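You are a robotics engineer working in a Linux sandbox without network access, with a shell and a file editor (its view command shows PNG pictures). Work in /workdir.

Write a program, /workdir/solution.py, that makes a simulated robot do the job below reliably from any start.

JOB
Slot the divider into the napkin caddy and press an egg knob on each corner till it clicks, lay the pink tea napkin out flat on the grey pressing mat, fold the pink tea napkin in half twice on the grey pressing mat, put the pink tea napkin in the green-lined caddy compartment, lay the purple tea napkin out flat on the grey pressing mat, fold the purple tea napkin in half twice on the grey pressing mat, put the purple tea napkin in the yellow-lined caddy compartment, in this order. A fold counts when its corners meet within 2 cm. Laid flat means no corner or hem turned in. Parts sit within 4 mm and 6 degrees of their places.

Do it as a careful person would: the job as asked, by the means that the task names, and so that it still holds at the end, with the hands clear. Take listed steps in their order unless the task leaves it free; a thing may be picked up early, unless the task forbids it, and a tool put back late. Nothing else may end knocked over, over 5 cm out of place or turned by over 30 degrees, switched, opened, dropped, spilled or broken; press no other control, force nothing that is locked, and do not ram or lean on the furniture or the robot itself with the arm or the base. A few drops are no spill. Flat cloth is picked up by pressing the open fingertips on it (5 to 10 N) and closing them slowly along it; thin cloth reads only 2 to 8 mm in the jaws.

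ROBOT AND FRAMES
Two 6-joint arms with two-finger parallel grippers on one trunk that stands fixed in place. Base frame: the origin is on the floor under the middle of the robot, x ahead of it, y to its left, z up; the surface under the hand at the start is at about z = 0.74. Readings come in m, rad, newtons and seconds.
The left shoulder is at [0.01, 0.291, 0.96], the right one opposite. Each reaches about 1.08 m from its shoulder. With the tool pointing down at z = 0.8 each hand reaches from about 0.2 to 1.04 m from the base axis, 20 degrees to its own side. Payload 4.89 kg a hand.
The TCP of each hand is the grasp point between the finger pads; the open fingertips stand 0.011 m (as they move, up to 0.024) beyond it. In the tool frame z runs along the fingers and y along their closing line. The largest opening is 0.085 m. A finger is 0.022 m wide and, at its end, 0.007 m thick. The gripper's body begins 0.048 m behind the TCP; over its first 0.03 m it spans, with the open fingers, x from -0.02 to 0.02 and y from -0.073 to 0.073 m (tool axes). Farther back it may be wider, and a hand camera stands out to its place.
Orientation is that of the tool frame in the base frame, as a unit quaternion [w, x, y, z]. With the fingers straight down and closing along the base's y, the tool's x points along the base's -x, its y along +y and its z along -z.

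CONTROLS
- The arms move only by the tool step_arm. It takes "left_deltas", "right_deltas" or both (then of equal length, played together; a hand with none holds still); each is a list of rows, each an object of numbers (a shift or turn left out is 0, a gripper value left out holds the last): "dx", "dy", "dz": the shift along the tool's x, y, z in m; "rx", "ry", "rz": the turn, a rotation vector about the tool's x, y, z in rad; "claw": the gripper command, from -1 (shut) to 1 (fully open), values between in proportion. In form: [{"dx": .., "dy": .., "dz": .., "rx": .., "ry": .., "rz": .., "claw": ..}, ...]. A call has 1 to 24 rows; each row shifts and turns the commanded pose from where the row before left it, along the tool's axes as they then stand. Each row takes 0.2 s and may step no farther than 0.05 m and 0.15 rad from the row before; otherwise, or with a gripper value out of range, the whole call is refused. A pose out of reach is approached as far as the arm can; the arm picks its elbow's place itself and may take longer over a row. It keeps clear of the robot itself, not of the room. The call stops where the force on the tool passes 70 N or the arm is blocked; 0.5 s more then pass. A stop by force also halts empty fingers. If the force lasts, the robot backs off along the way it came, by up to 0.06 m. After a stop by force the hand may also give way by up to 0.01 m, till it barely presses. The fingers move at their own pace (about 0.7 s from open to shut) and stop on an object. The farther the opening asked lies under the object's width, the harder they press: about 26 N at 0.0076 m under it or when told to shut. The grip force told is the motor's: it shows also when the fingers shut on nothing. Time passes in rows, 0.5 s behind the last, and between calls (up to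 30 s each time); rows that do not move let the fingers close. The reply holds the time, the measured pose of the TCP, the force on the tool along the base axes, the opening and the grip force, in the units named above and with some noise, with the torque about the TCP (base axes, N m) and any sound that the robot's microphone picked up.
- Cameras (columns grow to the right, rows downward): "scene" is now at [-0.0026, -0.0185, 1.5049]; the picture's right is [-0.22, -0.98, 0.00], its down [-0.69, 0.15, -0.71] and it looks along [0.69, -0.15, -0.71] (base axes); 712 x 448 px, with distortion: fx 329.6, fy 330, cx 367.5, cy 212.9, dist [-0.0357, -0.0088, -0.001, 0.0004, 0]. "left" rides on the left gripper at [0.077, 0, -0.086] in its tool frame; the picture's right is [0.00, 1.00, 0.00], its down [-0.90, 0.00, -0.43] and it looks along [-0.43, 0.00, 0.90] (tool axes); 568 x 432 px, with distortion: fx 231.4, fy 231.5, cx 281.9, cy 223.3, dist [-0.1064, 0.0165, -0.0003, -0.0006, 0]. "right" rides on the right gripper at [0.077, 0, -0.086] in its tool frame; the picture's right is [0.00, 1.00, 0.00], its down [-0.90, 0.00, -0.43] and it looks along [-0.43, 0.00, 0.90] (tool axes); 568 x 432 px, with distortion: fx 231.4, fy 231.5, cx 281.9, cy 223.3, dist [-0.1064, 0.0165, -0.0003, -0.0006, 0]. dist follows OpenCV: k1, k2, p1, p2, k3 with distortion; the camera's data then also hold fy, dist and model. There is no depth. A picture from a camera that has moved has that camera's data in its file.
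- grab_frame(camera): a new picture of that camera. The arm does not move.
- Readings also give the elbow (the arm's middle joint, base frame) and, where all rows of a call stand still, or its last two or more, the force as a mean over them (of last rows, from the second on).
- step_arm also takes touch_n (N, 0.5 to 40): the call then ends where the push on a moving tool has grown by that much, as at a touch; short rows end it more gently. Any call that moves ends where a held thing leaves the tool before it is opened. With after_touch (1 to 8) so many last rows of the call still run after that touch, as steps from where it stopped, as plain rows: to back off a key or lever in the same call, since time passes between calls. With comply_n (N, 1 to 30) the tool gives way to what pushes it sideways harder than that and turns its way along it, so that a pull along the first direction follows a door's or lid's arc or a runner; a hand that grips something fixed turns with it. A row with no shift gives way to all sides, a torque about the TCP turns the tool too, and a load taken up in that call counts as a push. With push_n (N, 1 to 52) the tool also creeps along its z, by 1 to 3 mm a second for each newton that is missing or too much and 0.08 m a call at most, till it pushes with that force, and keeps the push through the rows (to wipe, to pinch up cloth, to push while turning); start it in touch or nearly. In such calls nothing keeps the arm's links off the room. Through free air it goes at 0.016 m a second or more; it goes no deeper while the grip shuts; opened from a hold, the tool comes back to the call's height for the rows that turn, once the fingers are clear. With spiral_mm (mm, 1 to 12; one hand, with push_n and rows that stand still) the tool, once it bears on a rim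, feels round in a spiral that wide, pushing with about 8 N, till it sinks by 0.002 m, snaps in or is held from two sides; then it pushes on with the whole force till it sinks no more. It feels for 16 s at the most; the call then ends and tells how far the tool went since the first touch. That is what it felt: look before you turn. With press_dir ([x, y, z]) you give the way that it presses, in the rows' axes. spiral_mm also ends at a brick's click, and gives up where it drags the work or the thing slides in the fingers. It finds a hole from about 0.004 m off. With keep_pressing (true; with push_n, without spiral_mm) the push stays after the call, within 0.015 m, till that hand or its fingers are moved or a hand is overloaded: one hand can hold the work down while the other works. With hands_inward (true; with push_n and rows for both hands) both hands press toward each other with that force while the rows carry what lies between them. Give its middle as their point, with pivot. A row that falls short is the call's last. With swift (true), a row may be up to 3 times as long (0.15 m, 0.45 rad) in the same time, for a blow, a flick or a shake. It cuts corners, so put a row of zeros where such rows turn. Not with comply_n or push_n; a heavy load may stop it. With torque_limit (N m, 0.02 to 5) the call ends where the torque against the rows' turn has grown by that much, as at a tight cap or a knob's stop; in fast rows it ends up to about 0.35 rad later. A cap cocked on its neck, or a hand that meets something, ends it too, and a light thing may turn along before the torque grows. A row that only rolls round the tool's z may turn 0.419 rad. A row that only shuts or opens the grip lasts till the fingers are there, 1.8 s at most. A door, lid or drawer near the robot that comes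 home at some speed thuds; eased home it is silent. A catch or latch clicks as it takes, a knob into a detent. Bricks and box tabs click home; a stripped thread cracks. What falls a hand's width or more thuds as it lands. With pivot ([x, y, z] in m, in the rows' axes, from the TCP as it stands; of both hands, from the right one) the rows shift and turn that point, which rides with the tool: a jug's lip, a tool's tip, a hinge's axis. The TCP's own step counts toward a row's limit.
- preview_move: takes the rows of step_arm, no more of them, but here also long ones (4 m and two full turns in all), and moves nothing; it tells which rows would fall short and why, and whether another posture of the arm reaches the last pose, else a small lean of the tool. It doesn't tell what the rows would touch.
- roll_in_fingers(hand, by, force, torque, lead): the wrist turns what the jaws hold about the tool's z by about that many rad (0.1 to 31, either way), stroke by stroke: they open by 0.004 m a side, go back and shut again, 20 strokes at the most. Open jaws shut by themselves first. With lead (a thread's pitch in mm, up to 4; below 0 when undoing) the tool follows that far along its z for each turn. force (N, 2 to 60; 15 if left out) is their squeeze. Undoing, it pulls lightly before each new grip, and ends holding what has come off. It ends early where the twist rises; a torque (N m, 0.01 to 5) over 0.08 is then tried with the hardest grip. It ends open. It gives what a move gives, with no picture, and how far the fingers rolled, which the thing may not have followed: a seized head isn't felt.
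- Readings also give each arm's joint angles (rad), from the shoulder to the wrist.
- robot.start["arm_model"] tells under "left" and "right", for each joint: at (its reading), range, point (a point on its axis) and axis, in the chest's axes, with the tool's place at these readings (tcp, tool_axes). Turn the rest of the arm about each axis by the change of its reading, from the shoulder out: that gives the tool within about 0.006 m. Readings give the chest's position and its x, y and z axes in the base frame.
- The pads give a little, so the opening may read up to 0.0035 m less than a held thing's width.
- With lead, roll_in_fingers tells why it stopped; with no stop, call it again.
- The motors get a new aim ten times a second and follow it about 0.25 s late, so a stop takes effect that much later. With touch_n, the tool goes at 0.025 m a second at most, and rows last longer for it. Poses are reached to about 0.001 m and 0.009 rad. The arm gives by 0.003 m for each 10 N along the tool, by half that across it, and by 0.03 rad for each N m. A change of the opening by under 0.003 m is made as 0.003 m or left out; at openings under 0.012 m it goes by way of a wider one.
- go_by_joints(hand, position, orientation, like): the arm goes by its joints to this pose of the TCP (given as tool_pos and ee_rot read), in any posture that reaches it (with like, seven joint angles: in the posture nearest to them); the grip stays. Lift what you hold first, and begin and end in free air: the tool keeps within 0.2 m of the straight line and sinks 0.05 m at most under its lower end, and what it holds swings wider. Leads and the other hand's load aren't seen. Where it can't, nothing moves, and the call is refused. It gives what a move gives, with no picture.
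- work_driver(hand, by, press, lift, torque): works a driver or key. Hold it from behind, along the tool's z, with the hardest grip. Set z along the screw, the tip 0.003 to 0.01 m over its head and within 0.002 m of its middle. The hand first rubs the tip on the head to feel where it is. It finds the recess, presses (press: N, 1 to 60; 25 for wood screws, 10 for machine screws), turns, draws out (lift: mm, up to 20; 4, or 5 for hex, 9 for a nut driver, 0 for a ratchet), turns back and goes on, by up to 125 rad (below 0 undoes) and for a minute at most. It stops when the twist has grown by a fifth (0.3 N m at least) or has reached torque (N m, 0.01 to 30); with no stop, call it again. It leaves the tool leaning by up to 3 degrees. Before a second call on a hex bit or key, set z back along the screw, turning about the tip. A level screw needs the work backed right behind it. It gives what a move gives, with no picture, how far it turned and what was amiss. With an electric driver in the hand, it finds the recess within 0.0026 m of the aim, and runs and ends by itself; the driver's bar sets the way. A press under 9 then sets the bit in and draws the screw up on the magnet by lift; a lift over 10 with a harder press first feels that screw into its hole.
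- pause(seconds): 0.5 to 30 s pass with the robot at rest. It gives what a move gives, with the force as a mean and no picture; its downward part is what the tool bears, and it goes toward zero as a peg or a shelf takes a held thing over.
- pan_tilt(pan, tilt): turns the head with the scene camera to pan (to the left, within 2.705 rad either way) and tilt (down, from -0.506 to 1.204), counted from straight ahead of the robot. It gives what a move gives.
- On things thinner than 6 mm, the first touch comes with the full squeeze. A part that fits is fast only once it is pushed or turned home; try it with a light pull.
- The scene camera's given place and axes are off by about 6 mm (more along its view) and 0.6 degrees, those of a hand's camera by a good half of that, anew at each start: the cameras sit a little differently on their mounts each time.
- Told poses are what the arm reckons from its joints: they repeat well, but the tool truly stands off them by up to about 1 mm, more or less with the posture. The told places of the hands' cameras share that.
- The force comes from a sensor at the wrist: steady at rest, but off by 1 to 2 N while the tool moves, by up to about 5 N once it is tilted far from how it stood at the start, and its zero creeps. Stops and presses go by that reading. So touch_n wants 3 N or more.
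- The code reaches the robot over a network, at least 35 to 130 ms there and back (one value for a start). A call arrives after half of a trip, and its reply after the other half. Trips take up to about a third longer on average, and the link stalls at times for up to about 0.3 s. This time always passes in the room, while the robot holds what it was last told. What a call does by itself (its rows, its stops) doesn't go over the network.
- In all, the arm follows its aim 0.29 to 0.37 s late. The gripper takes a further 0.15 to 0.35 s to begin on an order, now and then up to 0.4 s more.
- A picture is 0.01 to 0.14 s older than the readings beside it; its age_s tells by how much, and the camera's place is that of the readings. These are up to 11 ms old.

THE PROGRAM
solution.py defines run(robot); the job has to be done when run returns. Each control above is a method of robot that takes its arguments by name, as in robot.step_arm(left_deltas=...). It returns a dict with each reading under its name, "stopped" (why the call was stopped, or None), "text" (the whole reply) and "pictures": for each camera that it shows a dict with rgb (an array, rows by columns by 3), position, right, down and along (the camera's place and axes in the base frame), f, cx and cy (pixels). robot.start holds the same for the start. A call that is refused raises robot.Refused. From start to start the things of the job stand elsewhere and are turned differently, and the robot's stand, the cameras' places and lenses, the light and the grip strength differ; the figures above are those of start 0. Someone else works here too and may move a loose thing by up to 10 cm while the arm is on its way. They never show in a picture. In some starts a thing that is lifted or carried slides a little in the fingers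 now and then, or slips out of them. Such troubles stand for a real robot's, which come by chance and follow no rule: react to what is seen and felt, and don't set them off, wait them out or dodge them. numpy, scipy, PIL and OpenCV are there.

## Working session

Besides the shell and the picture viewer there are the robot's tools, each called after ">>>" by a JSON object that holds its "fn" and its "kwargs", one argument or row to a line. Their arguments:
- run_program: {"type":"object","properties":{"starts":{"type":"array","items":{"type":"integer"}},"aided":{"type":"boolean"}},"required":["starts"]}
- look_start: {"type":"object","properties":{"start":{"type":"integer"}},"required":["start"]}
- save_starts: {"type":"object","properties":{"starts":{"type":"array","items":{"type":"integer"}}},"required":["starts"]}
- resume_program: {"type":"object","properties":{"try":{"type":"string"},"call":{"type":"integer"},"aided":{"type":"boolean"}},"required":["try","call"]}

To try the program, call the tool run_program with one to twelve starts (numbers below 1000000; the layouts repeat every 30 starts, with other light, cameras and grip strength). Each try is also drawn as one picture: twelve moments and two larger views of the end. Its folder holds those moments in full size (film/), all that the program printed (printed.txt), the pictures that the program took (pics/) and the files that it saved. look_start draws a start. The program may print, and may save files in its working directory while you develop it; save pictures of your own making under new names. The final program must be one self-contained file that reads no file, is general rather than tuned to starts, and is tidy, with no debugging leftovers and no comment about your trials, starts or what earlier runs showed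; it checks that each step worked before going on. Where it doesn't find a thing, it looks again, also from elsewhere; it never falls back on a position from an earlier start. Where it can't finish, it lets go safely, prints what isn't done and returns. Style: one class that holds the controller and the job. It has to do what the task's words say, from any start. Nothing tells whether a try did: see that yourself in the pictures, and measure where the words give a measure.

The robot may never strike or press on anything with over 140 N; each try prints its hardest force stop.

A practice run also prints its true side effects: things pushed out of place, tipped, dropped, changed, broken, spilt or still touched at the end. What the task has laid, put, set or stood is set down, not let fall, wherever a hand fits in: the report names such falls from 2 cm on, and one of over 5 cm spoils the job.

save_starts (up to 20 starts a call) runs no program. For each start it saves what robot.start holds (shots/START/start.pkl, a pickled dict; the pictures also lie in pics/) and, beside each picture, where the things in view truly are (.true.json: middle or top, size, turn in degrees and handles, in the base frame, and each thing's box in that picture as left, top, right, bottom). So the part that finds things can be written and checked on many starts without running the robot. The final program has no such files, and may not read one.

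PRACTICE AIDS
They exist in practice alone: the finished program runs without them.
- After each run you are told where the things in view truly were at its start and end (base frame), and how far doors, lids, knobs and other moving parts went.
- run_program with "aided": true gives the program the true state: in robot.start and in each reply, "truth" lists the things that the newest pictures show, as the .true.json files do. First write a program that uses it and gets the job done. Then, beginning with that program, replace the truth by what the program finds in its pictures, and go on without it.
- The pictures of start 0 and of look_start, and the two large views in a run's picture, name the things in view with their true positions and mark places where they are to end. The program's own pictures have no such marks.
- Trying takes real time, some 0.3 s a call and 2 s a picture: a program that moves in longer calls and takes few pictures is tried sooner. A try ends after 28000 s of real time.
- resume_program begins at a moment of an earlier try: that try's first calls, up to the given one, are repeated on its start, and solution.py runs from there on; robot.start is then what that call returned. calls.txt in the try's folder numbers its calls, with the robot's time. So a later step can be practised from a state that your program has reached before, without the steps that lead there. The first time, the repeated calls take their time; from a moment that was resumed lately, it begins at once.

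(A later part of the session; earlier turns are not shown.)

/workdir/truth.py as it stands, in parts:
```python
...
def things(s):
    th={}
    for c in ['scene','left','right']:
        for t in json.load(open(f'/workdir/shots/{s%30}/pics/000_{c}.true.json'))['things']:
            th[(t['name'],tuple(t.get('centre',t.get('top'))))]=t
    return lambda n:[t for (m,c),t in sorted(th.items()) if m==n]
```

```bash
cd /workdir && cat src/40_assembly.py dev.py build.sh; cat cal.py | head -20
```

```text
    # ------------------------------------------------------------- divider

    def spot_divider(self, picture, near):
        """Rough frame and half width of the brown board nearest to a place in a picture, or None."""
        view = self.table_view(picture, DIVIDER_Z, 0.002)
        brown = self.coloured(view, "brown") & self.inside(view, self.table, -0.015)
        boxes = [self.box(view["xy"][patch]) for patch in self.blobs(view, brown, 0.001, 0.005)]
        boards = [(np.array([*centre, bearing]), half[1]) for centre, half, bearing in boxes
                  if 0.6 < half[0] / DIVIDER_HALF < 1.3 and half[1] < 0.04]
        return min(boards, key=lambda board: np.linalg.norm(board[0][:2] - near[:2]), default=None)

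    def locate_divider(self):
        """The standing divider's frame, from above."""
        edges = self.rectangle(np.zeros(2), (DIVIDER_HALF, DIVIDER_THICK / 2), DIVIDER_Z, DIVIDER_Z, (-1, 1, 0))
        for picture in self.views_of_table():
            found = self.spot_divider(picture, self.mat)
            for _ in range(0 if found is None else 3):
                guess = found[0]
                self.park(["left"])
                picture = self.look("right", guess, 0.24, self.wrap(guess[2] + np.pi / 2, np.pi))
                found = self.spot_divider(picture, guess)
                if found is None:
                    break
                if np.linalg.norm(found[0][:2] - guess[:2]) < 0.015:
                    if found[1] > 0.018:
                        raise self.Stuck("the divider lies on its side")
                    slid = [np.append(self.placed(found[0], [shift, 0]), found[0][2]) for shift in (0, 0.015, -0.015)]
                    frame, marks = max((self.fit([picture], start, edges, (0.012, 0.008)) for start in slid),
                                       key=lambda fitted: fitted[1])
                    return frame if marks > 70 else found[0]
        raise self.Stuck("the divider was not found")

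    def feel_top(self, frame):
        """The height of the divider's arch, by a touch with the shut fingertips."""
        over = self.posed(frame, DIVIDER_TOP + 0.04 + TIP, self.wrap(frame[2] + np.pi / 2, np.pi))
        self.travel({"right": over}, jaws=0.0, clearance=0.86)
        self.move({"right": [self.shifted("right", -0.07)]}, touch_n=4.0)
        top = self.height("right") - TIP
        self.move({"right": [over]})
        return top

    def divider_in_slots(self, picture):
        view = self.overhead(picture, self.caddy, 0.11, DIVIDER_Z + SLOT_RISE, 0.001)
        strip = self.placed(self.caddy, [[0.01, 0.09], [-0.01, 0.09], [-0.01, -0.09], [0.01, -0.09]])
        return self.coloured(view, "brown")[self.inside(view, strip)].mean() > 0.15

    def slot_divider(self):
        seat, home = DIVIDER_TOP + SLOT_RISE, False
        for _ in range(6):
            if self.divider_in_slots(self.locate_caddy()):
                divider = self.caddy + [0, 0, np.pi / 2]
                top = seat if home else self.feel_top(divider)
                if abs(top - seat) < 0.003:
                    return
            else:
                divider = self.locate_divider()
                top = DIVIDER_TOP if self.on_mat(divider) else self.feel_top(divider)
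            log('divider', divider, top, 'caddy', self.caddy)
            home = top > DIVIDER_Z and self.carry_divider(divider, top)
        raise self.Stuck("the divider does not sit in its slots")

    def carry_divider(self, divider, top):
        """Take the divider by its arch and push it into the slots; True if it went all the way down."""
        seat = DIVIDER_TOP + SLOT_RISE
        yaw = self.wrap(divider[2] - np.pi / 2, np.pi) + np.pi / 2
        grasp = self.posed(divider, top, yaw)
        self.travel({"right": self.raised(grasp, 0.04)}, jaws=0.032, clearance=0.86)
        self.arrive("right", grasp)
        self.set_jaws(["right"], 0.0)
        over = self.posed(self.caddy, seat + 0.028, yaw + self.wrap(self.caddy[2] + np.pi / 2 - yaw, np.pi))
        home = False
        for aside in (0.0, 0.002, -0.002):
            over[:2] = self.caddy[:2] + aside * self.heading(self.caddy[2])
            held = abs(self.opening("right") - DIVIDER_THICK) < 0.004
            if home or not held or not self.travel({"right": over}, clearance=seat + 0.038):
                break
            self.arrive("right", over)
            self.move({"right": [self.shifted("right", -0.034)]}, touch_n=5.0)
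            self.press_down("right", 8.0, rest=4)
            if self.height("right") > seat + 0.015:
                self.press_down("right", 12.0, spiral_mm=4)
            if self.height("right") > seat + 0.003:
                twists = np.outer([1, 2, 1, 0, -1, -2, -1, 0], [0, 0, 0, 0.02, 0, 0])
                self.move({"right": self.pose["right"] + twists}, push_n=12.0)
            self.press_down("right", 15.0)
            home = self.height("right") < seat + 0.002
            self.resync("right")
        self.let_go("right", 0.032)
        return home

    def let_go(self, hand, width, lift=0.05):
        """Ease off any push, open and rise."""
        self.resync(hand)
        self.set_jaws([hand], width)
        self.move({hand: [self.within_reach(hand, self.shifted(hand, lift))]}, rest=1)

    # ---------------------------------------------------------------- eggs

    def pegs(self):
        return self.placed(self.caddy, [[a * PEG[0], b * PEG[1]] for a in (1, -1) for b in (1, -1)])

    def spot_eggs(self, picture, z=EGG_Z):
        """Rough places of all egg knobs in a picture."""
        view = self.table_view(picture, z, 0.002)
        blueness = (view["rgb"] @ [-1, 0, 1]).astype(np.float32)
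        standout = cv2.morphologyEx(blueness, cv2.MORPH_TOPHAT, np.ones((21, 21), np.uint8))
        blue = self.coloured(view, "blue") & (standout > 25) & self.inside(view, self.table, -0.005)
        return [view["xy"][patch].mean(axis=0) for patch in self.blobs(view, blue, 1.5e-4, 0.006)
                if patch.sum() * view["cell"] ** 2 < 2e-3 and np.median(view["chroma"][patch][:, 0]) < -0.04]

    def egg_outline(self, picture, near, z):
        outline = self.round_outline(picture, np.asarray(near[:2]), z, (0.006, 0.024), (-1, 0, 1))
        return outline if outline and 0.010 < outline[1][1] < 0.0145 else None

    def near_peg(self, picture, egg):
        """Whether an egg seen at that place on the table's level would be on a peg at a peg's level."""
        raised = self.on_plane(picture, self.project(picture, np.append(egg, EGG_Z)), EGG_Z + EGG_RISE)
        return np.linalg.norm(self.pegs() - raised, axis=1).min() < 0.008

    def locate_egg(self):
        """A loose egg's outline from straight above: the one farthest from the robot."""
        def pictures():
            yield self.look("right", self.mat, 0.32, self.outward("right", self.mat))
            yield from self.views_of_table()

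        for picture in pictures():
            eggs = [egg for egg in self.spot_eggs(picture) if not self.near_peg(picture, egg)]
            for egg in sorted(eggs, key=lambda egg: egg[0]):
                for _ in range(2):
                    self.park(["left"])
                    close = self.look("right", egg, 0.17, self.outward("right", egg))
                    seen = [other for other in self.spot_eggs(close) if not self.near_peg(close, other)]
                    nearest = min(seen, key=lambda other: np.linalg.norm(other - egg), default=None)
                    outline = None if nearest is None else self.egg_outline(close, nearest, EGG_Z)
                    if outline is None:
                        break
                    if np.linalg.norm(outline[0] - egg) < 0.015:
                        return outline
                    egg = outline[0]
        raise self.Stuck("no loose egg knob was found")

    def egg_pose(self, centre, z, yaw, lean):
        """The hand's pose with an egg's middle at that place."""
        return self.posed(centre - EGG_HOLD * np.tan(lean) * self.heading(yaw), z + EGG_HOLD, yaw, lean)

    def peg_attitude(self, *places):
        """Yaw (from outward) and the least lean with which the hand can work at all these places."""
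        for swing, lean in [(0.0, lean) for lean in (0.0, 0.1, 0.2, 0.3, 0.4)] + \
                           [(2.88, -lean) for lean in np.arange(0.4, 0.95, 0.05)]:
            if all(self.reachable("right", self.egg_pose(place, z, self.outward("right", place) + swing, lean))
                   for place in places for z in (EGG_Z, EGG_Z + EGG_RISE + 0.015)):
                return swing, lean
        raise self.Stuck("a corner of the caddy is out of reach")

    def held_egg(self, picture):
        """The middle of the held egg in a picture of the right hand, in pixels."""
        position, rotation = picture["tool"]
        column, row = np.round(self.project(picture, position + rotation.apply([0, 0, EGG_HOLD]))).astype(int)
        red, green, blue = np.moveaxis(np.log(cv2.GaussianBlur(picture["rgb"], (0, 0), 1.5) + 4.0), -1, 0)
        teal = (np.minimum(green, blue) - red > 0.1)[row - 45:row + 45, column - 32:column + 32]
        return np.argwhere(teal).mean(axis=0) if teal.any() else np.zeros(2)

    def sight_peg(self, index, swing):
        """Measure a peg's place from above; with the picture."""
        for _ in range(3):
            peg = self.pegs()[index]
            picture = self.look("right", peg, 0.18, self.outward("right", peg) + swing)
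            outline = self.round_outline(picture, peg, PEG_Z, (0.001, 0.007), (1, -0.5, -0.8))
            if outline and np.linalg.norm(outline[0] - peg) < 0.004 and 0.002 < outline[1][1] < 0.0045:
                return outline[0], picture
            self.locate_caddy()
        return self.pegs()[index], picture

    def holds_egg(self):
        return 0.018 < self.opening("right") < 0.034

    def fit_egg(self, index):
        """Fetch an egg and press it on a peg; True if it clicked."""
        centre, half, bearing = self.locate_egg()
        swing, lean = self.peg_attitude(centre, self.pegs()[index])
        grasp = self.egg_pose(centre, EGG_Z, self.outward("right", centre) + swing, lean)
        self.travel({"right": self.raised(grasp, 0.04)}, jaws=0.046, clearance=0.84)
        self.arrive("right", grasp)
        grip = self.measured("right")[1].inv().apply(np.append(centre, EGG_Z) - self.measured("right")[0]) * [1, 0, 1]
        self.set_jaws(["right"], 0.0)
        if not self.holds_egg():
            self.let_go("right", 0.046)
            return False
        taken = self.held_egg(self.shoot("right"))
        peg, picture = self.sight_peg(index, swing)
        log('egg', centre, half, 'grip', grip, 'taken', taken, 'carried', self.held_egg(picture), 'peg', peg, peg - self.pegs()[index], swing, lean)
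        if self.holds_egg() and np.linalg.norm(self.held_egg(picture) - taken) > 4:
            self.travel({"right": self.raised(grasp, 0.02)}, clearance=0.84)
            self.move({"right": [self.shifted("right", -0.022)]}, touch_n=3.0)
            self.let_go("right", 0.046)
            return False
        pose = self.posed(peg, EGG_Z + EGG_RISE + 0.012, self.outward("right", peg) + swing, lean)
        pose[:3] -= self.rotation(*pose[3:]).apply(grip)
        if not (self.holds_egg() and self.travel({"right": pose}, clearance=0.84)):
            return False
        self.arrive("right", pose)
        self.heard.clear()
        self.move({"right": [self.shifted("right", -0.016)]}, touch_n=4.0)
        self.press_down("right", 7.0)
        on_top = self.height("right") > pose[2] - 0.008
        self.press_down("right", 28.0, **({"spiral_mm": 4} if on_top else {}))
        self.let_go("right", 0.046, 0.04)
        for _ in range(2):
            if "snap" not in self.heard and self.egg_on_peg(peg):
                self.thumb(peg, pose[3], lean)
        return "snap" in self.heard

    def press_down(self, hand, force, rest=2, **options):
        down = self.aim[hand][1].inv().apply([0, 0, -1.0])
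        self.move({hand: [self.pose[hand]]}, rest=rest, push_n=force, press_dir=down.tolist(), **options)

    def egg_on_peg(self, peg):
        outline = self.egg_outline(self.shoot("right"), peg, EGG_Z + EGG_RISE)
        return outline is not None and np.linalg.norm(outline[0] - peg) < 0.006

    def thumb(self, peg, yaw, lean):
        """Press a seated egg home from above with the shut fingertips."""
        touch = np.array([-0.009 * np.sign(lean) * (abs(lean) > 0.05), 0, TIP])
        top = np.append(peg, EGG_Z + EGG_RISE + 0.016 + 0.014) - self.rotation(yaw, lean).apply(touch)
        self.set_jaws(["right"], 0.0)
        self.arrive("right", [*top, yaw, lean, 0.0])
        self.move({"right": [self.shifted("right", -0.02)]}, touch_n=4.0)
        self.press_down("right", 32.0, rest=6)
        self.move({"right": [self.within_reach("right", self.shifted("right", 0.05))]}, rest=1)
        self.set_jaws(["right"], 0.046)

    def fit_eggs(self):
        for index in range(4):
            for _ in range(5):
                if self.fit_egg(index):
                    break
                self.locate_caddy()
            else:
                raise self.Stuck("an egg knob did not click on")


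import time
np.set_printoptions(precision=4, suppress=True, linewidth=170)
_log=open('log.txt','w')
def log(*a): print(*a,file=_log,flush=True)
class Spy:
    def __init__(s, robot):
        s.r=robot; s.start=robot.start; s.Refused=robot.Refused; s.truth=robot.start.get('truth'); s.t0=time.time(); s.quiet=False
        if 'left_tool_pos' not in s.start: s.start=robot.pause(seconds=0.5)
    def __getattr__(s, n):
        f=getattr(s.r,n)
        def g(**k):
            L=f(**k)
            if n=='grab_frame': s.truth=L.get('truth')
            if n=='step_arm' and not s.quiet:
                used=[h for h in HANDS if h+'_deltas' in k]
                extra=[l.replace('the force on the tool changed by as much as was asked','TOUCH').split('; the commanded')[0][:120] for l in L['text'].split('\n') if not l.startswith(('left_','right_','chest','head','clock','left joints allow','right joints allow'))]
                log('  . t=%.1f/%.0f n%d'%(L['clock'],time.time()-s.t0,len(k[used[0]+'_deltas'])),*['%s %.4f %.4f %.4f f%+.1f%+.1f%+.1f o%.1f g%.0f'%(h[0],*L[h+'_tool_pos'],*L[h+'_ft_force'],1000*L[h+'_opening'],L[h+'_gripper_force']) for h in used],{a:b for a,b in k.items() if 'deltas' not in a} or '',extra or '')
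            return L
        return g
    def things(s,n): return [t for t in (s.truth or []) if t['name']==n]
    def nap(s,ref=None):
        L=s.things('tea napkin')
        if ref is not None and L: L=[min(L,key=lambda t:np.linalg.norm(np.array(t['centre'][:2])-ref[:2]))]
        for n in L: log('   TRUE nap',n['centre'],n['own_corners'],n['lies_open'],n['top_z'])
        return L[0] if L else None
#!/bin/bash
# build.sh            -> final program ; build.sh exp.py -> dev program
cd /workdir
if [ -z "$1" ]; then cat src/*.py > solution.py; else cat $(ls src/*.py | grep -v 99_run) dev.py cal.py "$@" > solution.py; fi
python3 -m py_compile solution.py
CAL={7: {'mat': [0.6530049715528541, -0.057406982176180066, -0.0026841793129621723], 'table': [[0.40513256192207336, 0.4717038571834564], [0.41348496079444885, -0.6809312701225281], [1.107506513595581, -0.6759021282196045], [1.0991541147232056, 0.4767330288887024]], 'caddy': [0.7046112100323852, -0.40693086584778104, 0.22828477558718882], 'mount': {'scene': [-0.004251605796085337, -0.007203695822637044, 0.005314558698838561, 0.005236782305878348, 0.011551761984909108, -0.013657497035944093], 'left': [0.0033544328449401453, 0.002385045476990825, -0.0007225677313585302, 0.0023720868645312363, -0.0020798586016756685, -0.003608421295084473], 'right': [0.0019034917568444395, 0.003480463771203856, 0.00473934385754194, 0.0018381465108865036, 0.0008841955947604983, 0.0035109276153128415]}, 'grey': {'scene': [0.056456565856933594, 0.15369701385498047], 'left': [0.05908918380737305, 0.03698563575744629], 'right': [0.057704925537109375, 0.1313638687133789]}}, 13: {'mat': [0.7527936487930557, -0.1582329087929334, -0.0020919052118840895], 'table': [[0.5260000228881836, -0.7480000257492065], [1.2100000381469727, -0.7480000257492065],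 [1.2100000381469727, 0.3999999761581421], [0.5260000228881836, 0.3999999761581421]], 'caddy': [0.8942524872809291, -0.46517913774625236, -2.9839158843683133], 'mount': {'scene': [-0.0009947125382675443, 0.007583349851579515, -0.004676387376875192, -0.0015262549419842008, -0.005631980852613109, -0.012201197511535672], 'left': [-0.001200641764753573, 0.0006069022840287865, 0.007434596331019827, -0.0041738584972179004, -0.00505909744442489, -0.0008280846717041543], 'right': [0.0009889539750944402, 0.002081375591890173, -0.0018364012371460047, 0.0011303722074437444, -0.0034159205677666703, -0.0016193311817441363]}, 'grey': {'scene': [0.06233787536621094, 0.15778255462646484], 'left': [0.05752277374267578, 0.09660792350769043], 'right': [0.09230279922485352, 0.18780207633972168]}}, 28: {'mat': [0.7523368183033905, -0.1068078252257131, 0.001276587730877494], 'table': [[0.5219999551773071, 0.4239997863769531], [0.5219999551773071, -0.7079999446868896], [1.1899999380111694, -0.7079999446868896], [1.1899999380111694, 0.4239997863769531]], 'caddy': [0.850139397735433, -0.4740791945919543, -2.7622799853868827], 'mount': {'scene': [-0.0011393312418977813, 0.007018397791082833, -0.012169140210252526, -0.002112323979594024, 0.007416469472745592, -0.0012400536944930508], 'left': [0.0005077412427971289, 0.0029668649284366635, -0.004263504648588017, -0.001370586792803101, 0.003672773159394772, 0.0008737084059836081], 'right': [0.0003161073959339844, 0.0010231730926139172, -0.006578649122176576, -0.0027506814975691444, 0.0008416132744320706, 0.006511224756409434]}, 'grey': {'scene': [0.08059310913085938, 0.18865346908569336], 'left': [0.07525920867919922, 0.09308147430419922], 'right': [0.07764434814453125, 0.1490020751953125]}}}
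def calibrated(j,s):
    c=CAL[s]
    j.mat,j.table,j.caddy=(np.array(c[k]) for k in ('mat','table','caddy'))
    j.mount={k:np.array(v) for k,v in c['mount'].items()}; j.grey={k:np.array(v) for k,v in c['grey'].items()}
    return j
```

```bash
cd /workdir && cat lib8.py lib9.py e17.py; ls; ls runs | tail -30; nproc; free -g
```

```text
def show(j,r,near,colour='pink'):
    q=r.quiet; r.quiet=True
    o=j.see_napkin(colour,near); n=r.nap(o.mean(0)); r.quiet=q
    log('   area %.3f'%(cv2.contourArea(o.astype(np.float32))/.09), j.box(o)[1]*2); return o,np.array(n['own_corners'])
def peek(j,r,h,tag=''):
    j.shoot(h); n=min(r.things('tea napkin'),key=lambda t:np.linalg.norm(np.array(t['centre'][:2])-j.mat[:2])); log(tag,n['own_corners'],n['lies_open'],n['top_z']); return np.array(n['own_corners'])
def tip(j,h,place,z,yaw,roll=0,lean=0):
    p=j.posed(place,z,yaw,lean,roll); p[:3]-=j.rotation(*p[3:]).apply([0,0,TIP]); return p
def near_corners(C):
    N=C[np.argsort(C[:,0])[:2],:2]; N=N[np.argsort(-N[:,1])]; F=C[np.argsort(C[:,0])[2:],:2]; return N,F[np.argsort(-F[:,1])]
def yawfor(j,h,p,y): 
    o=j.outward(h,p); return o+j.wrap(y-o,np.pi)
def plough(j,r,h,pt,nb,yaw,w,gap,rolls,f=6,steps=(0.75,0.5,0.0),shots=False):
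    n=j.heading(nb); sg=np.sign(j.across(j.heading(yaw))@n)
    def at(width,roll): return tip(j,h,pt-(w-gap-width/2)*n,MAT_Z,yaw,-sg*roll)
    j.travel({h:j.raised(at(w,rolls[0]),0.03)},w,0.80); j.move({h:[j.raised(at(w,rolls[0]),0.001)]},step=0.015)
    j.move({h:[j.pose[h]]},rest=2,push_n=f)
    for s,roll in zip(steps,rolls[1:]):
        q=at(w*s,roll); q[2]=j.pose[h][2]; j.move({h:[q]},w*s,rest=2 if s else 3,push_n=f)
        if shots: j.shoot(h)
    return sg
def pin(j,r,h,p,f=6):
    y=-SIDE[h]*np.pi/2
    j.travel({h:tip(j,h,p,0.78,y)},0.0,0.80); j.move({h:[tip(j,h,p,0.747,y)]},step=0.015); j.move({h:[j.pose[h]]},rest=2,push_n=f,keep_pressing=True)
def wipe(j,r,h,a,b,f=2.0,step=0.008):
    a,b=np.array(a),np.array(b); y=yawfor(j,h,a,j.bearing(b-a)+np.pi/2)
    j.travel({h:tip(j,h,a,0.77,y)},0.0,0.79); j.move({h:[tip(j,h,a,0.7465,y)]},step=0.015); j.move({h:[j.pose[h]]},rest=1,push_n=f)
    q=tip(j,h,b,0.7465,y); q[2]=j.pose[h][2]; j.move({h:[q]},step=step,push_n=f); j.move({h:[j.shifted(h,0.05)]})
def pinch2(j,r,spots,w=0.024,f=6):
    """spots: hand -> (place, yaw[, lean])"""
    P={h:tip(j,h,s[0],MAT_Z,s[1],0,s[2] if len(s)>2 else 0) for h,s in spots.items()}
    j.travel({h:j.raised(p,0.03) for h,p in P.items()},w,0.82); j.move({h:[j.raised(p,0.001)] for h,p in P.items()},step=0.015)
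    st={h:[j.pose[h]] for h in P}; j.move(st,rest=2,push_n=f); j.move(st,[w*0.55,0,0],rest=2,push_n=f)
    j.move({h:[j.raised(p,0.012)] for h,p in P.items()},step=0.01)
def go(j,L,step=0.03,rest=1): j.move({h:[p[h] for p in L] for h in L[0]},step=step,rest=rest)
def pair(j,c,z,line,w,Y):
    return {h:tip(j,h,np.array(c[:2])+SIDE[h]*w/2*j.heading(line),z,line-np.pi/2+Y[h]) for h in HANDS}
def taut(j,c,z,line,w,Y,most):
    while True:
        go(j,[pair(j,c,z,line,w,Y)],rest=3); t=(np.array(j.reading['right_ft_force'])-j.reading['left_ft_force'])[:2]@j.heading(line)/2
        if t>0.8 or w>=most: return w
        w+=0.004
def plough2(j,r,G,w=0.026,gap=0.006,roll=0.05,f=6):
    """G: hand -> (point on hem, outward bearing, yaw); returns fingertip places"""
    def at(h,width):
        pt,nb,yaw=G[h]; n=j.heading(nb); sg=np.sign(j.across(j.heading(yaw))@n)
        return tip(j,h,pt-(w-gap-width/2)*n,MAT_Z,yaw,-sg*roll)
    j.travel({h:j.raised(at(h,w),0.03) for h in G},w,0.82); j.move({h:[j.raised(at(h,w),0.001)] for h in G},step=0.015)
    j.move({h:[j.pose[h]] for h in G},rest=2,push_n=f)
    for s in (0.55,0):
        Q={h:at(h,w*s) for h in G}
        for h in G: Q[h][2]=j.pose[h][2]
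        j.move({h:[Q[h]] for h in G},w*s,rest=2 if s else 4,push_n=f)
    j.move({h:[j.raised(at(h,0),0.015)] for h in G},step=0.01)
    return {h:j.fingertips(h)[:2] for h in G}
def midfold(j,r,C,m):
    Y={'left':-np.pi/2,'right':np.pi/2}; L=np.pi/2
    N,F=near_corners(C); M=(N+F)/2; u=j.unit(M[0]-M[1]); line=j.bearing(u)
    S={'left':(M[0]-0.016*u,line-np.pi/2+Y['left']),'right':(M[1]+0.016*u,line-np.pi/2+Y['right'])}
    pinch2(j,r,S,0.03,8); w=np.linalg.norm(S['left'][0]-S['right'][0]); c=M.mean(0)
    if not j.holding(HANDS): return
    go(j,[pair(j,c,0.93,line,w,Y)],0.03); w=taut(j,c,0.93,line,w,Y,w+0.012); j.shoot('scene'); peek(j,r,'left','hung')
    go(j,[pair(j,m[:2]+[0.13,0],0.92,L,w,Y),pair(j,m[:2]+[-0.03,0],0.775,L,w,Y),pair(j,m[:2]+[-0.065,0],0.752,L,w,Y)],0.025)
    j.set_jaws(HANDS,0.05); j.move({h:[j.shifted(h,0.04)] for h in HANDS},step=0.02); peek(j,r,'left','free'); peek(j,r,'right','free')
    return show(j,r,m[:2])
def hold(j,hands):
    """function (centre, z, turn, spread) -> poses, moving the present grips rigidly"""
    T={h:j.fingertips(h)[:2] for h in hands}; c0=np.mean(list(T.values()),0); A={h:j.pose[h][3:].copy() for h in hands}
    def at(c,z,turn=0,spread=0):
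        return {h:tip(j,h,j.placed(np.array([c[0],c[1],turn]),(T[h]-c0)+spread/2*j.unit(T[h]-c0)),z,A[h][0]+turn,A[h][2],A[h][1]) for h in hands}
    return at,c0
def spread4(C): return max(np.linalg.norm(a-b) for a in C for b in C)
def hemgrip(j,h,pt,nb,yaw,w,gap,roll,lean=0):
    n=j.heading(nb); sg=np.sign(j.across(j.heading(yaw))@n)
    return (tip(j,h,pt-(w-gap)*n,MAT_Z+0.011*abs(np.sin(lean)),yaw,-sg*roll,lean), n/2)
def grab(j,r,G,w,f):
    """G: hand -> (pose when shut, drift of the pose per unit opening)"""
    def at(h,width): p=G[h][0].copy(); p[:2]+=G[h][1]*width; return p
    if not j.travel({h:j.raised(at(h,w),0.03) for h in G},w,0.82): log('blocked'); return False
    j.move({h:[j.raised(at(h,w),0.001)] for h in G},step=0.015)
    j.move({h:[j.pose[h]] for h in G},rest=2,push_n=f)
    for s in (0.5,0):
        Q={h:at(h,w*s) for h in G}
        for h in G: Q[h][2]=j.pose[h][2]
        j.move({h:[Q[h]] for h in G},w*s,rest=2 if s else 4,push_n=f)
    j.move({h:[j.raised(at(h,0),0.012)] for h in G},step=0.01)
    return j.holding(G)
def deep(j,r,h,pt,nb,yaw,w,gap,t,f,n=4,shots=False):
    nn=j.heading(nb); sg=np.sign(j.across(j.heading(yaw))@nn)
    def at(width): return tip(j,h,pt-(w-gap-width/2)*nn,MAT_Z,yaw,-sg*t/(max(width,0.012)+0.007))
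    j.travel({h:j.raised(at(w),0.03)},w,0.82); j.arrive(h,j.raised(at(w),0.002))
    j.move({h:[j.pose[h]]},rest=2,push_n=f)
    for wd in list(np.linspace(w,0.012,n)[1:])+[0]:
        q=at(wd); q[2]=j.pose[h][2]; j.move({h:[q]},wd,rest=2 if wd else 4,push_n=f)
        if shots: j.shoot(h)
    j.move({h:[j.raised(at(0),0.015)]},step=0.01)
def scoop(j,r,h,pt,nb,yaw,w,gap,draw,f,t1=0.0018,t2=0.0034,cap=0.15,shots=False):
    nn=j.heading(nb); sg=np.sign(j.across(j.heading(yaw))@nn)
    def at(inner,width,t): return tip(j,h,pt-(inner-width/2)*nn,MAT_Z,yaw,-sg*min(t/(width+0.007),cap))
    def do(q,wd,rest):
        q[2]=j.pose[h][2]; j.move({h:[q]},wd,rest=rest,push_n=f)
        M,F=np.array(j.reading[h+'_moment']),np.array(j.reading[h+'_ft_force']); log('   bears at %.1f mm'%(1000*(-(M[:2]@j.across(nn))-0.024*(F[:2]@nn))/F[2]))
        if shots: j.shoot(h)
    i0=w-gap
    j.travel({h:j.raised(at(i0,w,t1),0.03)},w,0.82); j.arrive(h,j.raised(at(i0,w,t1),0.002))
    do(at(i0,w,t1),w,2)
    if draw: do(at(i0+draw,w,t1),w,1)
    do(at(i0+draw,w,t2),w,1)
    for s in (0.66,0.33,0): do(at(i0+draw,w*s,t2),w*s,1 if s else 3)
    j.move({h:[j.raised(at(i0+draw,0,0),0.015)]},step=0.01)
def f3(j,r,n,target,length,inset,back,which,aside=0.0):
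    """held hem has outward normal n; target = where the open edge's middle should end; inset = grip from hem"""
    at,c0=hold(j,HANDS); L=length-inset; z0=MAT_Z
    go(j,[at(c0-0.10*n,z0+0.12),at(c0-0.16*n,z0+L+0.025)],0.04)
    top=target+0.045*n
    go(j,[at(top,z0+L+0.02,0,0.002)],0.03,3); j.shoot('scene'); peek(j,r,'left','hung')
    H=length/2-inset
    go(j,[at(target-0.03*n,z0+L-0.03,0,0.002),at(target-(length/2+0.03)*n,z0+H+0.005,0,0.002),at(target-(length/2-0.01)*n,z0+H,0,0.002)],0.025,2)
    j.shoot('scene'); j.shoot('right'); C=peek(j,r,'left','half')
    mid,turn=which(C); goal=mid-(inset+back)*n+aside*j.across(n); log('goal',goal,turn)
    go(j,[at(goal-0.02*n,z0+0.03,turn,0.002),at(goal,z0+0.009,turn,0.002)],0.02,2); j.shoot('right'); peek(j,r,'left','down')
    j.set_jaws(HANDS,0.016); j.move({h:[j.shifted(h,0.04)] for h in HANDS},step=0.02); j.set_jaws(HANDS,0.06); j.shoot('right'); peek(j,r,'left','free')
def f3e(j,r,turn0,target,length,inset,back,which,aside=0.0,spread=0.002):
    """after turning by turn0 the held hem's outward normal is -x; drag in over the table's near edge"""
    at,c0=hold(j,HANDS); L=length-inset; z0=MAT_Z; n=np.array([-1.0,0]); edge=np.sort(j.table[:,0])[:2].mean(); H=length/2-inset
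    y=target[1]
    go(j,[at(c0,z0+0.05),at((c0+[edge,y])/2,z0+L+0.03,turn0/2),at((edge-0.05,y),z0+L+0.02,turn0,spread),at((edge-0.05,y),z0+H+0.02,turn0,spread)],0.04,2); j.shoot('scene'); peek(j,r,'left','hung')
    go(j,[at(target-(length/2+0.045)*n,z0+H,turn0,spread),at(target-(length/2-0.01)*n,z0+H+0.005,turn0,spread)],0.025,2)
    j.shoot('scene'); j.shoot('right'); C=peek(j,r,'left','half')
    mid,turn=which(C); goal=mid-(inset+back)*n+aside*j.across(n); log('goal',goal,turn)
    R=(length-0.012-2*inset-back)/2; s=goal-R*n; now=np.mean([j.fingertips(h) for h in HANDS],0)
    arc=[at(s+R*np.sin(a)*n*(0.93 if a<1.5 else 1),z0+0.009+R*np.cos(a)*0.93,turn0+turn,spread) for a in (0.2,0.6,1.0,1.3,np.pi/2)]
    go(j,arc,0.025,2); j.shoot('right'); peek(j,r,'left','down')
    j.set_jaws(HANDS,0.016); j.move({h:[j.shifted(h,0.04)] for h in HANDS},step=0.02); j.set_jaws(HANDS,0.06); j.shoot('right'); peek(j,r,'left','free')
def f3o(j,r,turn0,target,length,inset,back,which,spread=0.002):
    at,c0=hold(j,HANDS); L=length-inset; z0=MAT_Z; n=np.array([-1.0,0]); edge=np.sort(j.table[:,0])[:2].mean(); h=0.075
    y=target[1]
    go(j,[at(c0,z0+0.05),at((c0+[edge,y])/2,z0+L+0.03,turn0/2),at((edge-0.05,y),z0+L+0.02,turn0,spread),at((edge-0.05,y),z0+h,turn0,spread)],0.04,2); j.shoot('scene'); peek(j,r,'left','hung')
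    R=length/2-inset-0.003
    go(j,[at(target-(L-0.035)*n,z0+h,turn0,spread),at(target-(length/2+0.005)*n,z0+R,turn0,spread)],0.03,2)
    j.shoot('scene'); j.shoot('right'); C=peek(j,r,'left','half')
    mid,turn=which(C); goal=mid-(inset+back)*n; log('goal',goal,turn); s=goal-R*n
    arc=[at(s+R*np.sin(a)*n,z0+max(R*np.cos(a),0.011),turn0+turn,spread) for a in (0.0,0.4,0.8,1.2,np.pi/2)]
    go(j,arc[:3],0.025,0); j.shoot('left'); go(j,arc[3:],0.025,2); j.shoot('right'); peek(j,r,'left','down')
    j.set_jaws(HANDS,0.016); j.move({h:[j.shifted(h,0.04)] for h in HANDS},step=0.02); j.set_jaws(HANDS,0.06); j.shoot('right'); peek(j,r,'left','free')
def grab2(j,r,G,w,f,steps=(0.55,0)):
    def at(h,width): p=G[h][0].copy(); p[:2]+=G[h][1]*width; return p
    if not j.travel({h:j.raised(at(h,w),0.03) for h in G},w,0.82): log('blocked'); return False
    j.move({h:[j.raised(at(h,w),0.001)] for h in G},step=0.015)
    j.move({h:[j.pose[h]] for h in G},rest=2,push_n=f); log('M',[j.reading[h+'_moment'] for h in G])
    for s in steps:
        Q={h:at(h,w*s) for h in G}
        for h in G: Q[h][2]=j.pose[h][2]
        j.move({h:[Q[h]] for h in G},w*s,rest=1 if s else 3,push_n=f); log('M',[j.reading[h+'_moment'] for h in G])
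    j.move({h:[j.raised(at(h,0),0.012)] for h in G},step=0.01)
    return j.holding(G)
def fold2(j,r,o,C):
    m=j.mat; c,half,b=j.box(o); n=j.heading(j.wrap(b,np.pi)%np.pi); nb=j.bearing(n); u=-j.across(n)
    end=o[(o-c)@n>half[0]-0.04]; lo,hi=((end-c)@u).min(),((end-c)@u).max()
    def pt(s): q=end[np.abs((end-c)@u-s)<0.011]; return c+s*u+((q-c)@n).max()*n
    G={'right':hemgrip(j,'right',pt(lo+0.033),nb,nb-np.pi/2,0.036,0.005,0.075,0.27),'left':hemgrip(j,'left',pt(hi-0.014),nb,nb-1.5*np.pi,0.036,0.005,0.075,0.27)}
    ok=grab2(j,r,G,0.036,10); j.shoot('left'); peek(j,r,'right','ploughed')
    if not ok: return
    far=np.argsort(C[:,1])[:2]; side=np.mean([j.fingertips(h)[:2] for h in HANDS],0)@u-(c@u+lo)
    def which(C): return C[far,:2].mean(0)+[0,side], 0.0
    f3o(j,r,j.wrap(np.pi-nb),m[:2]+[-0.10,0],0.30,0.028,0.0,which,0.0)
    o,C=show(j,r,m[:2]); log('spread',spread4(C))
def run(robot):
    r=Spy(robot); j=calibrated(Job(r),7); m=j.mat
    N=np.array([[.509,.084],[.502,-.201]]); u=j.unit(N[0]-N[1]); line=j.bearing(u); nb=line+np.pi/2; n=j.heading(nb)
    T=plough2(j,r,{'left':(N[0]-0.04*u,nb,line-np.pi),'right':(N[1]+0.04*u,nb,line)}); j.shoot('right'); peek(j,r,'left','pinched')
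    if not j.holding(HANDS): return
    def which(C): return (C[0,:2]+C[3,:2])/2, j.wrap(j.bearing(C[3]-C[0])-np.pi/2)
    f3o(j,r,j.wrap(np.pi-nb),m[:2]+[-0.12,0],0.30,0.02,0.0,which)
    o,C=show(j,r,m[:2]); log('pairs',C[1]-C[0],C[2]-C[3])
    fold2(j,r,o,C)
__pycache__
build.sh
cal.py
cam.py
col.py
dev.py
devlib.py
e1.py
e10.py
e11.py
e12.py
e13.py
e14.py
e15.py
e16.py
e17.py
e18.py
e2.py
e3.py
e4.py
e5.py
e6.py
e7.py
e8.py
e9.py
fake.py
last.sh
lg.sh
lib8.py
lib9.py
mkcal.py
mont.py
off.py
pics
runs
shots
solution.py
src
start0
t1.py
t2.py
t3.py
tmp
truth.py
013_start2
013_start28
014_start13
014_start28
014_start7
015_start7
016_start7
017_start7
018_start7
019_start7
020_start7
021_start7
022_start7
023_start7
024_start7
025_start7
026_start7
027_start7
028_start7
029_start7
030_start7
031_start7
032_start7
033_start7
034_start7
035_start7
036_start7
037_start7
038_start7
039_start7
2
               total        used        free      shared  buff/cache   available
Mem:               3           0           3           0           0           3
Swap:              0           0           0
```

```bash
cd /workdir && cat e18.py | head -30; cat truth.py; python3 - <<'E'
from truth import *
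import numpy as np
for s in (0,1,7):
    print([ {k:v for k,v in t.items() if k not in('box',)} for t in things(s)('tea napkin')])
for s in range(30):
    T=things(s)
    try:
        m=T('pressing mat')[0]['centre']
    except Exception as e:
        print(e); break
    print(s,np.round(m[:2],2),[np.round(t['centre'][:2],2) for t in T('tea napkin')])
E
grep -h "area" runs/028_start7/log.txt runs/039_start7/log.txt; cat last.sh mont.py fake.py
```

```text
def rows(j,h,goal):
    p,R=j.aim[h]; G=j.rotation(*goal[3:]); s=R.inv().apply(goal[:3]-p); t=(R.inv()*G).as_rotvec()
    return [dict(zip(("dx","dy","dz","rx","ry","rz"),map(float,[*s,*t])))]
def run(robot):
    r=Spy(robot); r.quiet=True; j=calibrated(Job(r),7); j.park(); first=True
    for name,c,line in (('x left far',(.60,.08),0.0),('x right far',(.60,-.2),np.pi),('y',(.60,-.06),np.pi/2),('y near',(.36,-.06),np.pi/2),('x right far at left end',(.60,.08),np.pi)):
        u=j.heading(line); c=np.array(c)
        def P(d,ll,lr):
            o={}
            for h,l in (('left',ll),('right',lr)):
                p=c+SIDE[h]*d/2*u; y=j.bearing(-SIDE[h]*u); pl=j.outward(h,p); y=pl+j.wrap(y-pl)
                o[h]=tip(j,h,p,0.86,y,0,l)
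            return o
        j.park(); ok=j.travel(P(0.2,0,0),0.036); log(name,ok)
        for ll,lr in ((0,0),(0,.2),(0,.35),(0,.5),(0,.7),(.2,0),(.35,0),(.5,0),(.7,0),(.15,.15),(.25,.25)):
            best=None
            for d in (0.18,0.16,0.14,0.13,0.12,0.11,0.10,0.09,0.08,0.07,0.06):
                Q=P(d,ll,lr); L=robot.preview_move(left_deltas=rows(j,'left',Q['left']),right_deltas=rows(j,'right',Q['right']))
                if first: log(L); first=False
                if 'short' in L['text'] and 'meet' in L['text'] or 'out of reach' in L['text']: break
                best=d
            log('  ',ll,lr,best,L['text'][:150].replace('\n',' | '))
import json, numpy as np
def things(s):
    th={}
    for c in ['scene','left','right']:
        for t in json.load(open(f'/workdir/shots/{s%30}/pics/000_{c}.true.json'))['things']:
            th[(t['name'],tuple(t.get('centre',t.get('top'))))]=t
    return lambda n:[t for (m,c),t in sorted(th.items()) if m==n]
[{'name': 'tea napkin', 'centre': [0.609, 0.068, 0.763], 'corners': [[0.644, 0.151, 0.741], [0.544, 0.09, 0.759], [0.604, -0.032, 0.742], [0.65, -0.004, 0.751]], 'top_z': 0.807, 'own_corners': [[0.644, 0.151, 0.741], [0.631, 0.048, 0.741], [0.604, -0.032, 0.742], [0.643, 0.07, 0.794]], 'lies_open': 0.17}, {'name': 'tea napkin', 'centre': [0.905, 0.035, 0.754], 'corners': [[0.802, 0.122, 0.749], [0.829, 0.036, 0.742], [0.999, -0.071, 0.748], [1.006, 0.062, 0.741]], 'top_z': 0.792, 'own_corners': [[0.802, 0.122, 0.749], [0.829, 0.036, 0.742], [1.003, -0.017, 0.741], [0.987, 0.09, 0.741]], 'lies_open': 0.31}]
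[{'name': 'tea napkin', 'centre': [0.468, 0.323, 0.756], 'corners': [[0.513, 0.409, 0.742], [0.431, 0.395, 0.75], [0.428, 0.212, 0.741], [0.485, 0.228, 0.752]], 'top_z': 0.79, 'own_corners': [[0.513, 0.409, 0.742], [0.477, 0.322, 0.741], [0.428, 0.212, 0.741], [0.498, 0.331, 0.762]], 'lies_open': 0.18}, {'name': 'tea napkin', 'centre': [0.73, 0.24, 0.756], 'corners': [[0.759, 0.332, 0.746], [0.617, 0.238, 0.756], [0.701, 0.186, 0.76], [0.834, 0.196, 0.741]], 'top_z': 0.788, 'own_corners': [[0.617, 0.238, 0.756], [0.694, 0.216, 0.741], [0.834, 0.196, 0.741], [0.72, 0.296, 0.769]], 'lies_open': 0.23}]
[{'name': 'tea napkin', 'centre': [0.534, 0.286, 0.762], 'corners': [[0.551, 0.381, 0.741], [0.488, 0.345, 0.764], [0.502, 0.181, 0.741], [0.566, 0.207, 0.752]], 'top_z': 0.8, 'own_corners': [[0.551, 0.381, 0.741], [0.557, 0.276, 0.74], [0.502, 0.181, 0.741], [0.556, 0.292, 0.795]], 'lies_open': 0.18}, {'name': 'tea napkin', 'centre': [0.823, 0.264, 0.755], 'corners': [[0.855, 0.38, 0.744], [0.704, 0.305, 0.751], [0.837, 0.182, 0.75], [0.947, 0.185, 0.741]], 'top_z': 0.791, 'own_corners': [[0.704, 0.305, 0.751], [0.734, 0.247, 0.747], [0.946, 0.23, 0.741], [0.855, 0.38, 0.744]], 'lies_open': 0.3}]
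list index out of range
   area 0.976 [0.305  0.3018]
   area 0.511 [0.3145 0.1542]
   area 0.426 [0.3135 0.1384]
   area 0.224 [0.1532 0.1426]
#!/bin/bash
# last.sh N cols scale crop : montage of the last N pictures of the newest run
R=$(ls -d runs/* | tail -1); python3 mont.py tmp/m.png $2 $3 $(for f in $(ls $R/pics/*.png | sort -V | tail -$1); do echo $f${4:+:$4}; done)
import sys, cv2, numpy as np
# usage: mont.py out cols scale files...
out, cols, sc = sys.argv[1], int(sys.argv[2]), float(sys.argv[3])
ims=[]
for f in sys.argv[4:]:
    crop=None
    if ':' in f:
        f,c=f.split(':'); crop=[int(x) for x in c.split(',')]
    im=cv2.imread(f)
    if crop: im=im[crop[1]:crop[3],crop[0]:crop[2]]
    im=cv2.resize(im,None,fx=sc,fy=sc,interpolation=cv2.INTER_CUBIC if sc>1 else cv2.INTER_AREA)
    cv2.putText(im,f.split('/')[-1][:-4],(4,14),0,0.5,(0,255,255),1)
    ims.append(im)
H=max(i.shape[0] for i in ims); W=max(i.shape[1] for i in ims)
rows=(len(ims)+cols-1)//cols
M=np.zeros((H*rows,W*cols,3),np.uint8)
for k,i in enumerate(ims):
    M[k//cols*H:k//cols*H+i.shape[0],k%cols*W:k%cols*W+i.shape[1]]=i
cv2.imwrite(out,M)
# dry run of solution.py against an ideal arm that always returns the start pictures (catches typos)
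import sys, pickle, runpy, numpy as np, os
from scipy.spatial.transform import Rotation
class Fake:
    class Refused(Exception): pass
    def __init__(s,n):
        s.start=pickle.load(open(f'/workdir/shots/{n}/start.pkl','rb')); s.L=dict(s.start); s.L['stopped']=None; s.L['text']=''
    def step_arm(s,**k):
        for h in ('left','right'):
            for row in k.get(h+'_deltas',[]):
                w,x,y,z=s.L[h+'_ee_rot']; R=Rotation.from_quat([x,y,z,w]); d=[row[a] for a in ('dx','dy','dz')]; t=[row[a] for a in ('rx','ry','rz')]
                assert np.linalg.norm(d)<=0.05 and np.linalg.norm(t)<=0.15,(d,t)
                s.L[h+'_tool_pos']=(s.L[h+'_tool_pos']+R.apply(d)).tolist(); q=(R*Rotation.from_rotvec(t)).as_quat(); s.L[h+'_ee_rot']=[q[3],*q[:3]]
                if 'claw' in row: s.L[h+'_opening']=max((row['claw']+1)/2*.085,0.002)
        return dict(s.L)
    def pause(s,**k): return dict(s.L)
    pan_tilt=pause
    def grab_frame(s,camera): return dict(pictures={camera:s.start['pictures']['scene']})
os.chdir('/tmp'); runpy.run_path('/workdir/solution.py')['run'](Fake(int(sys.argv[1])))
```

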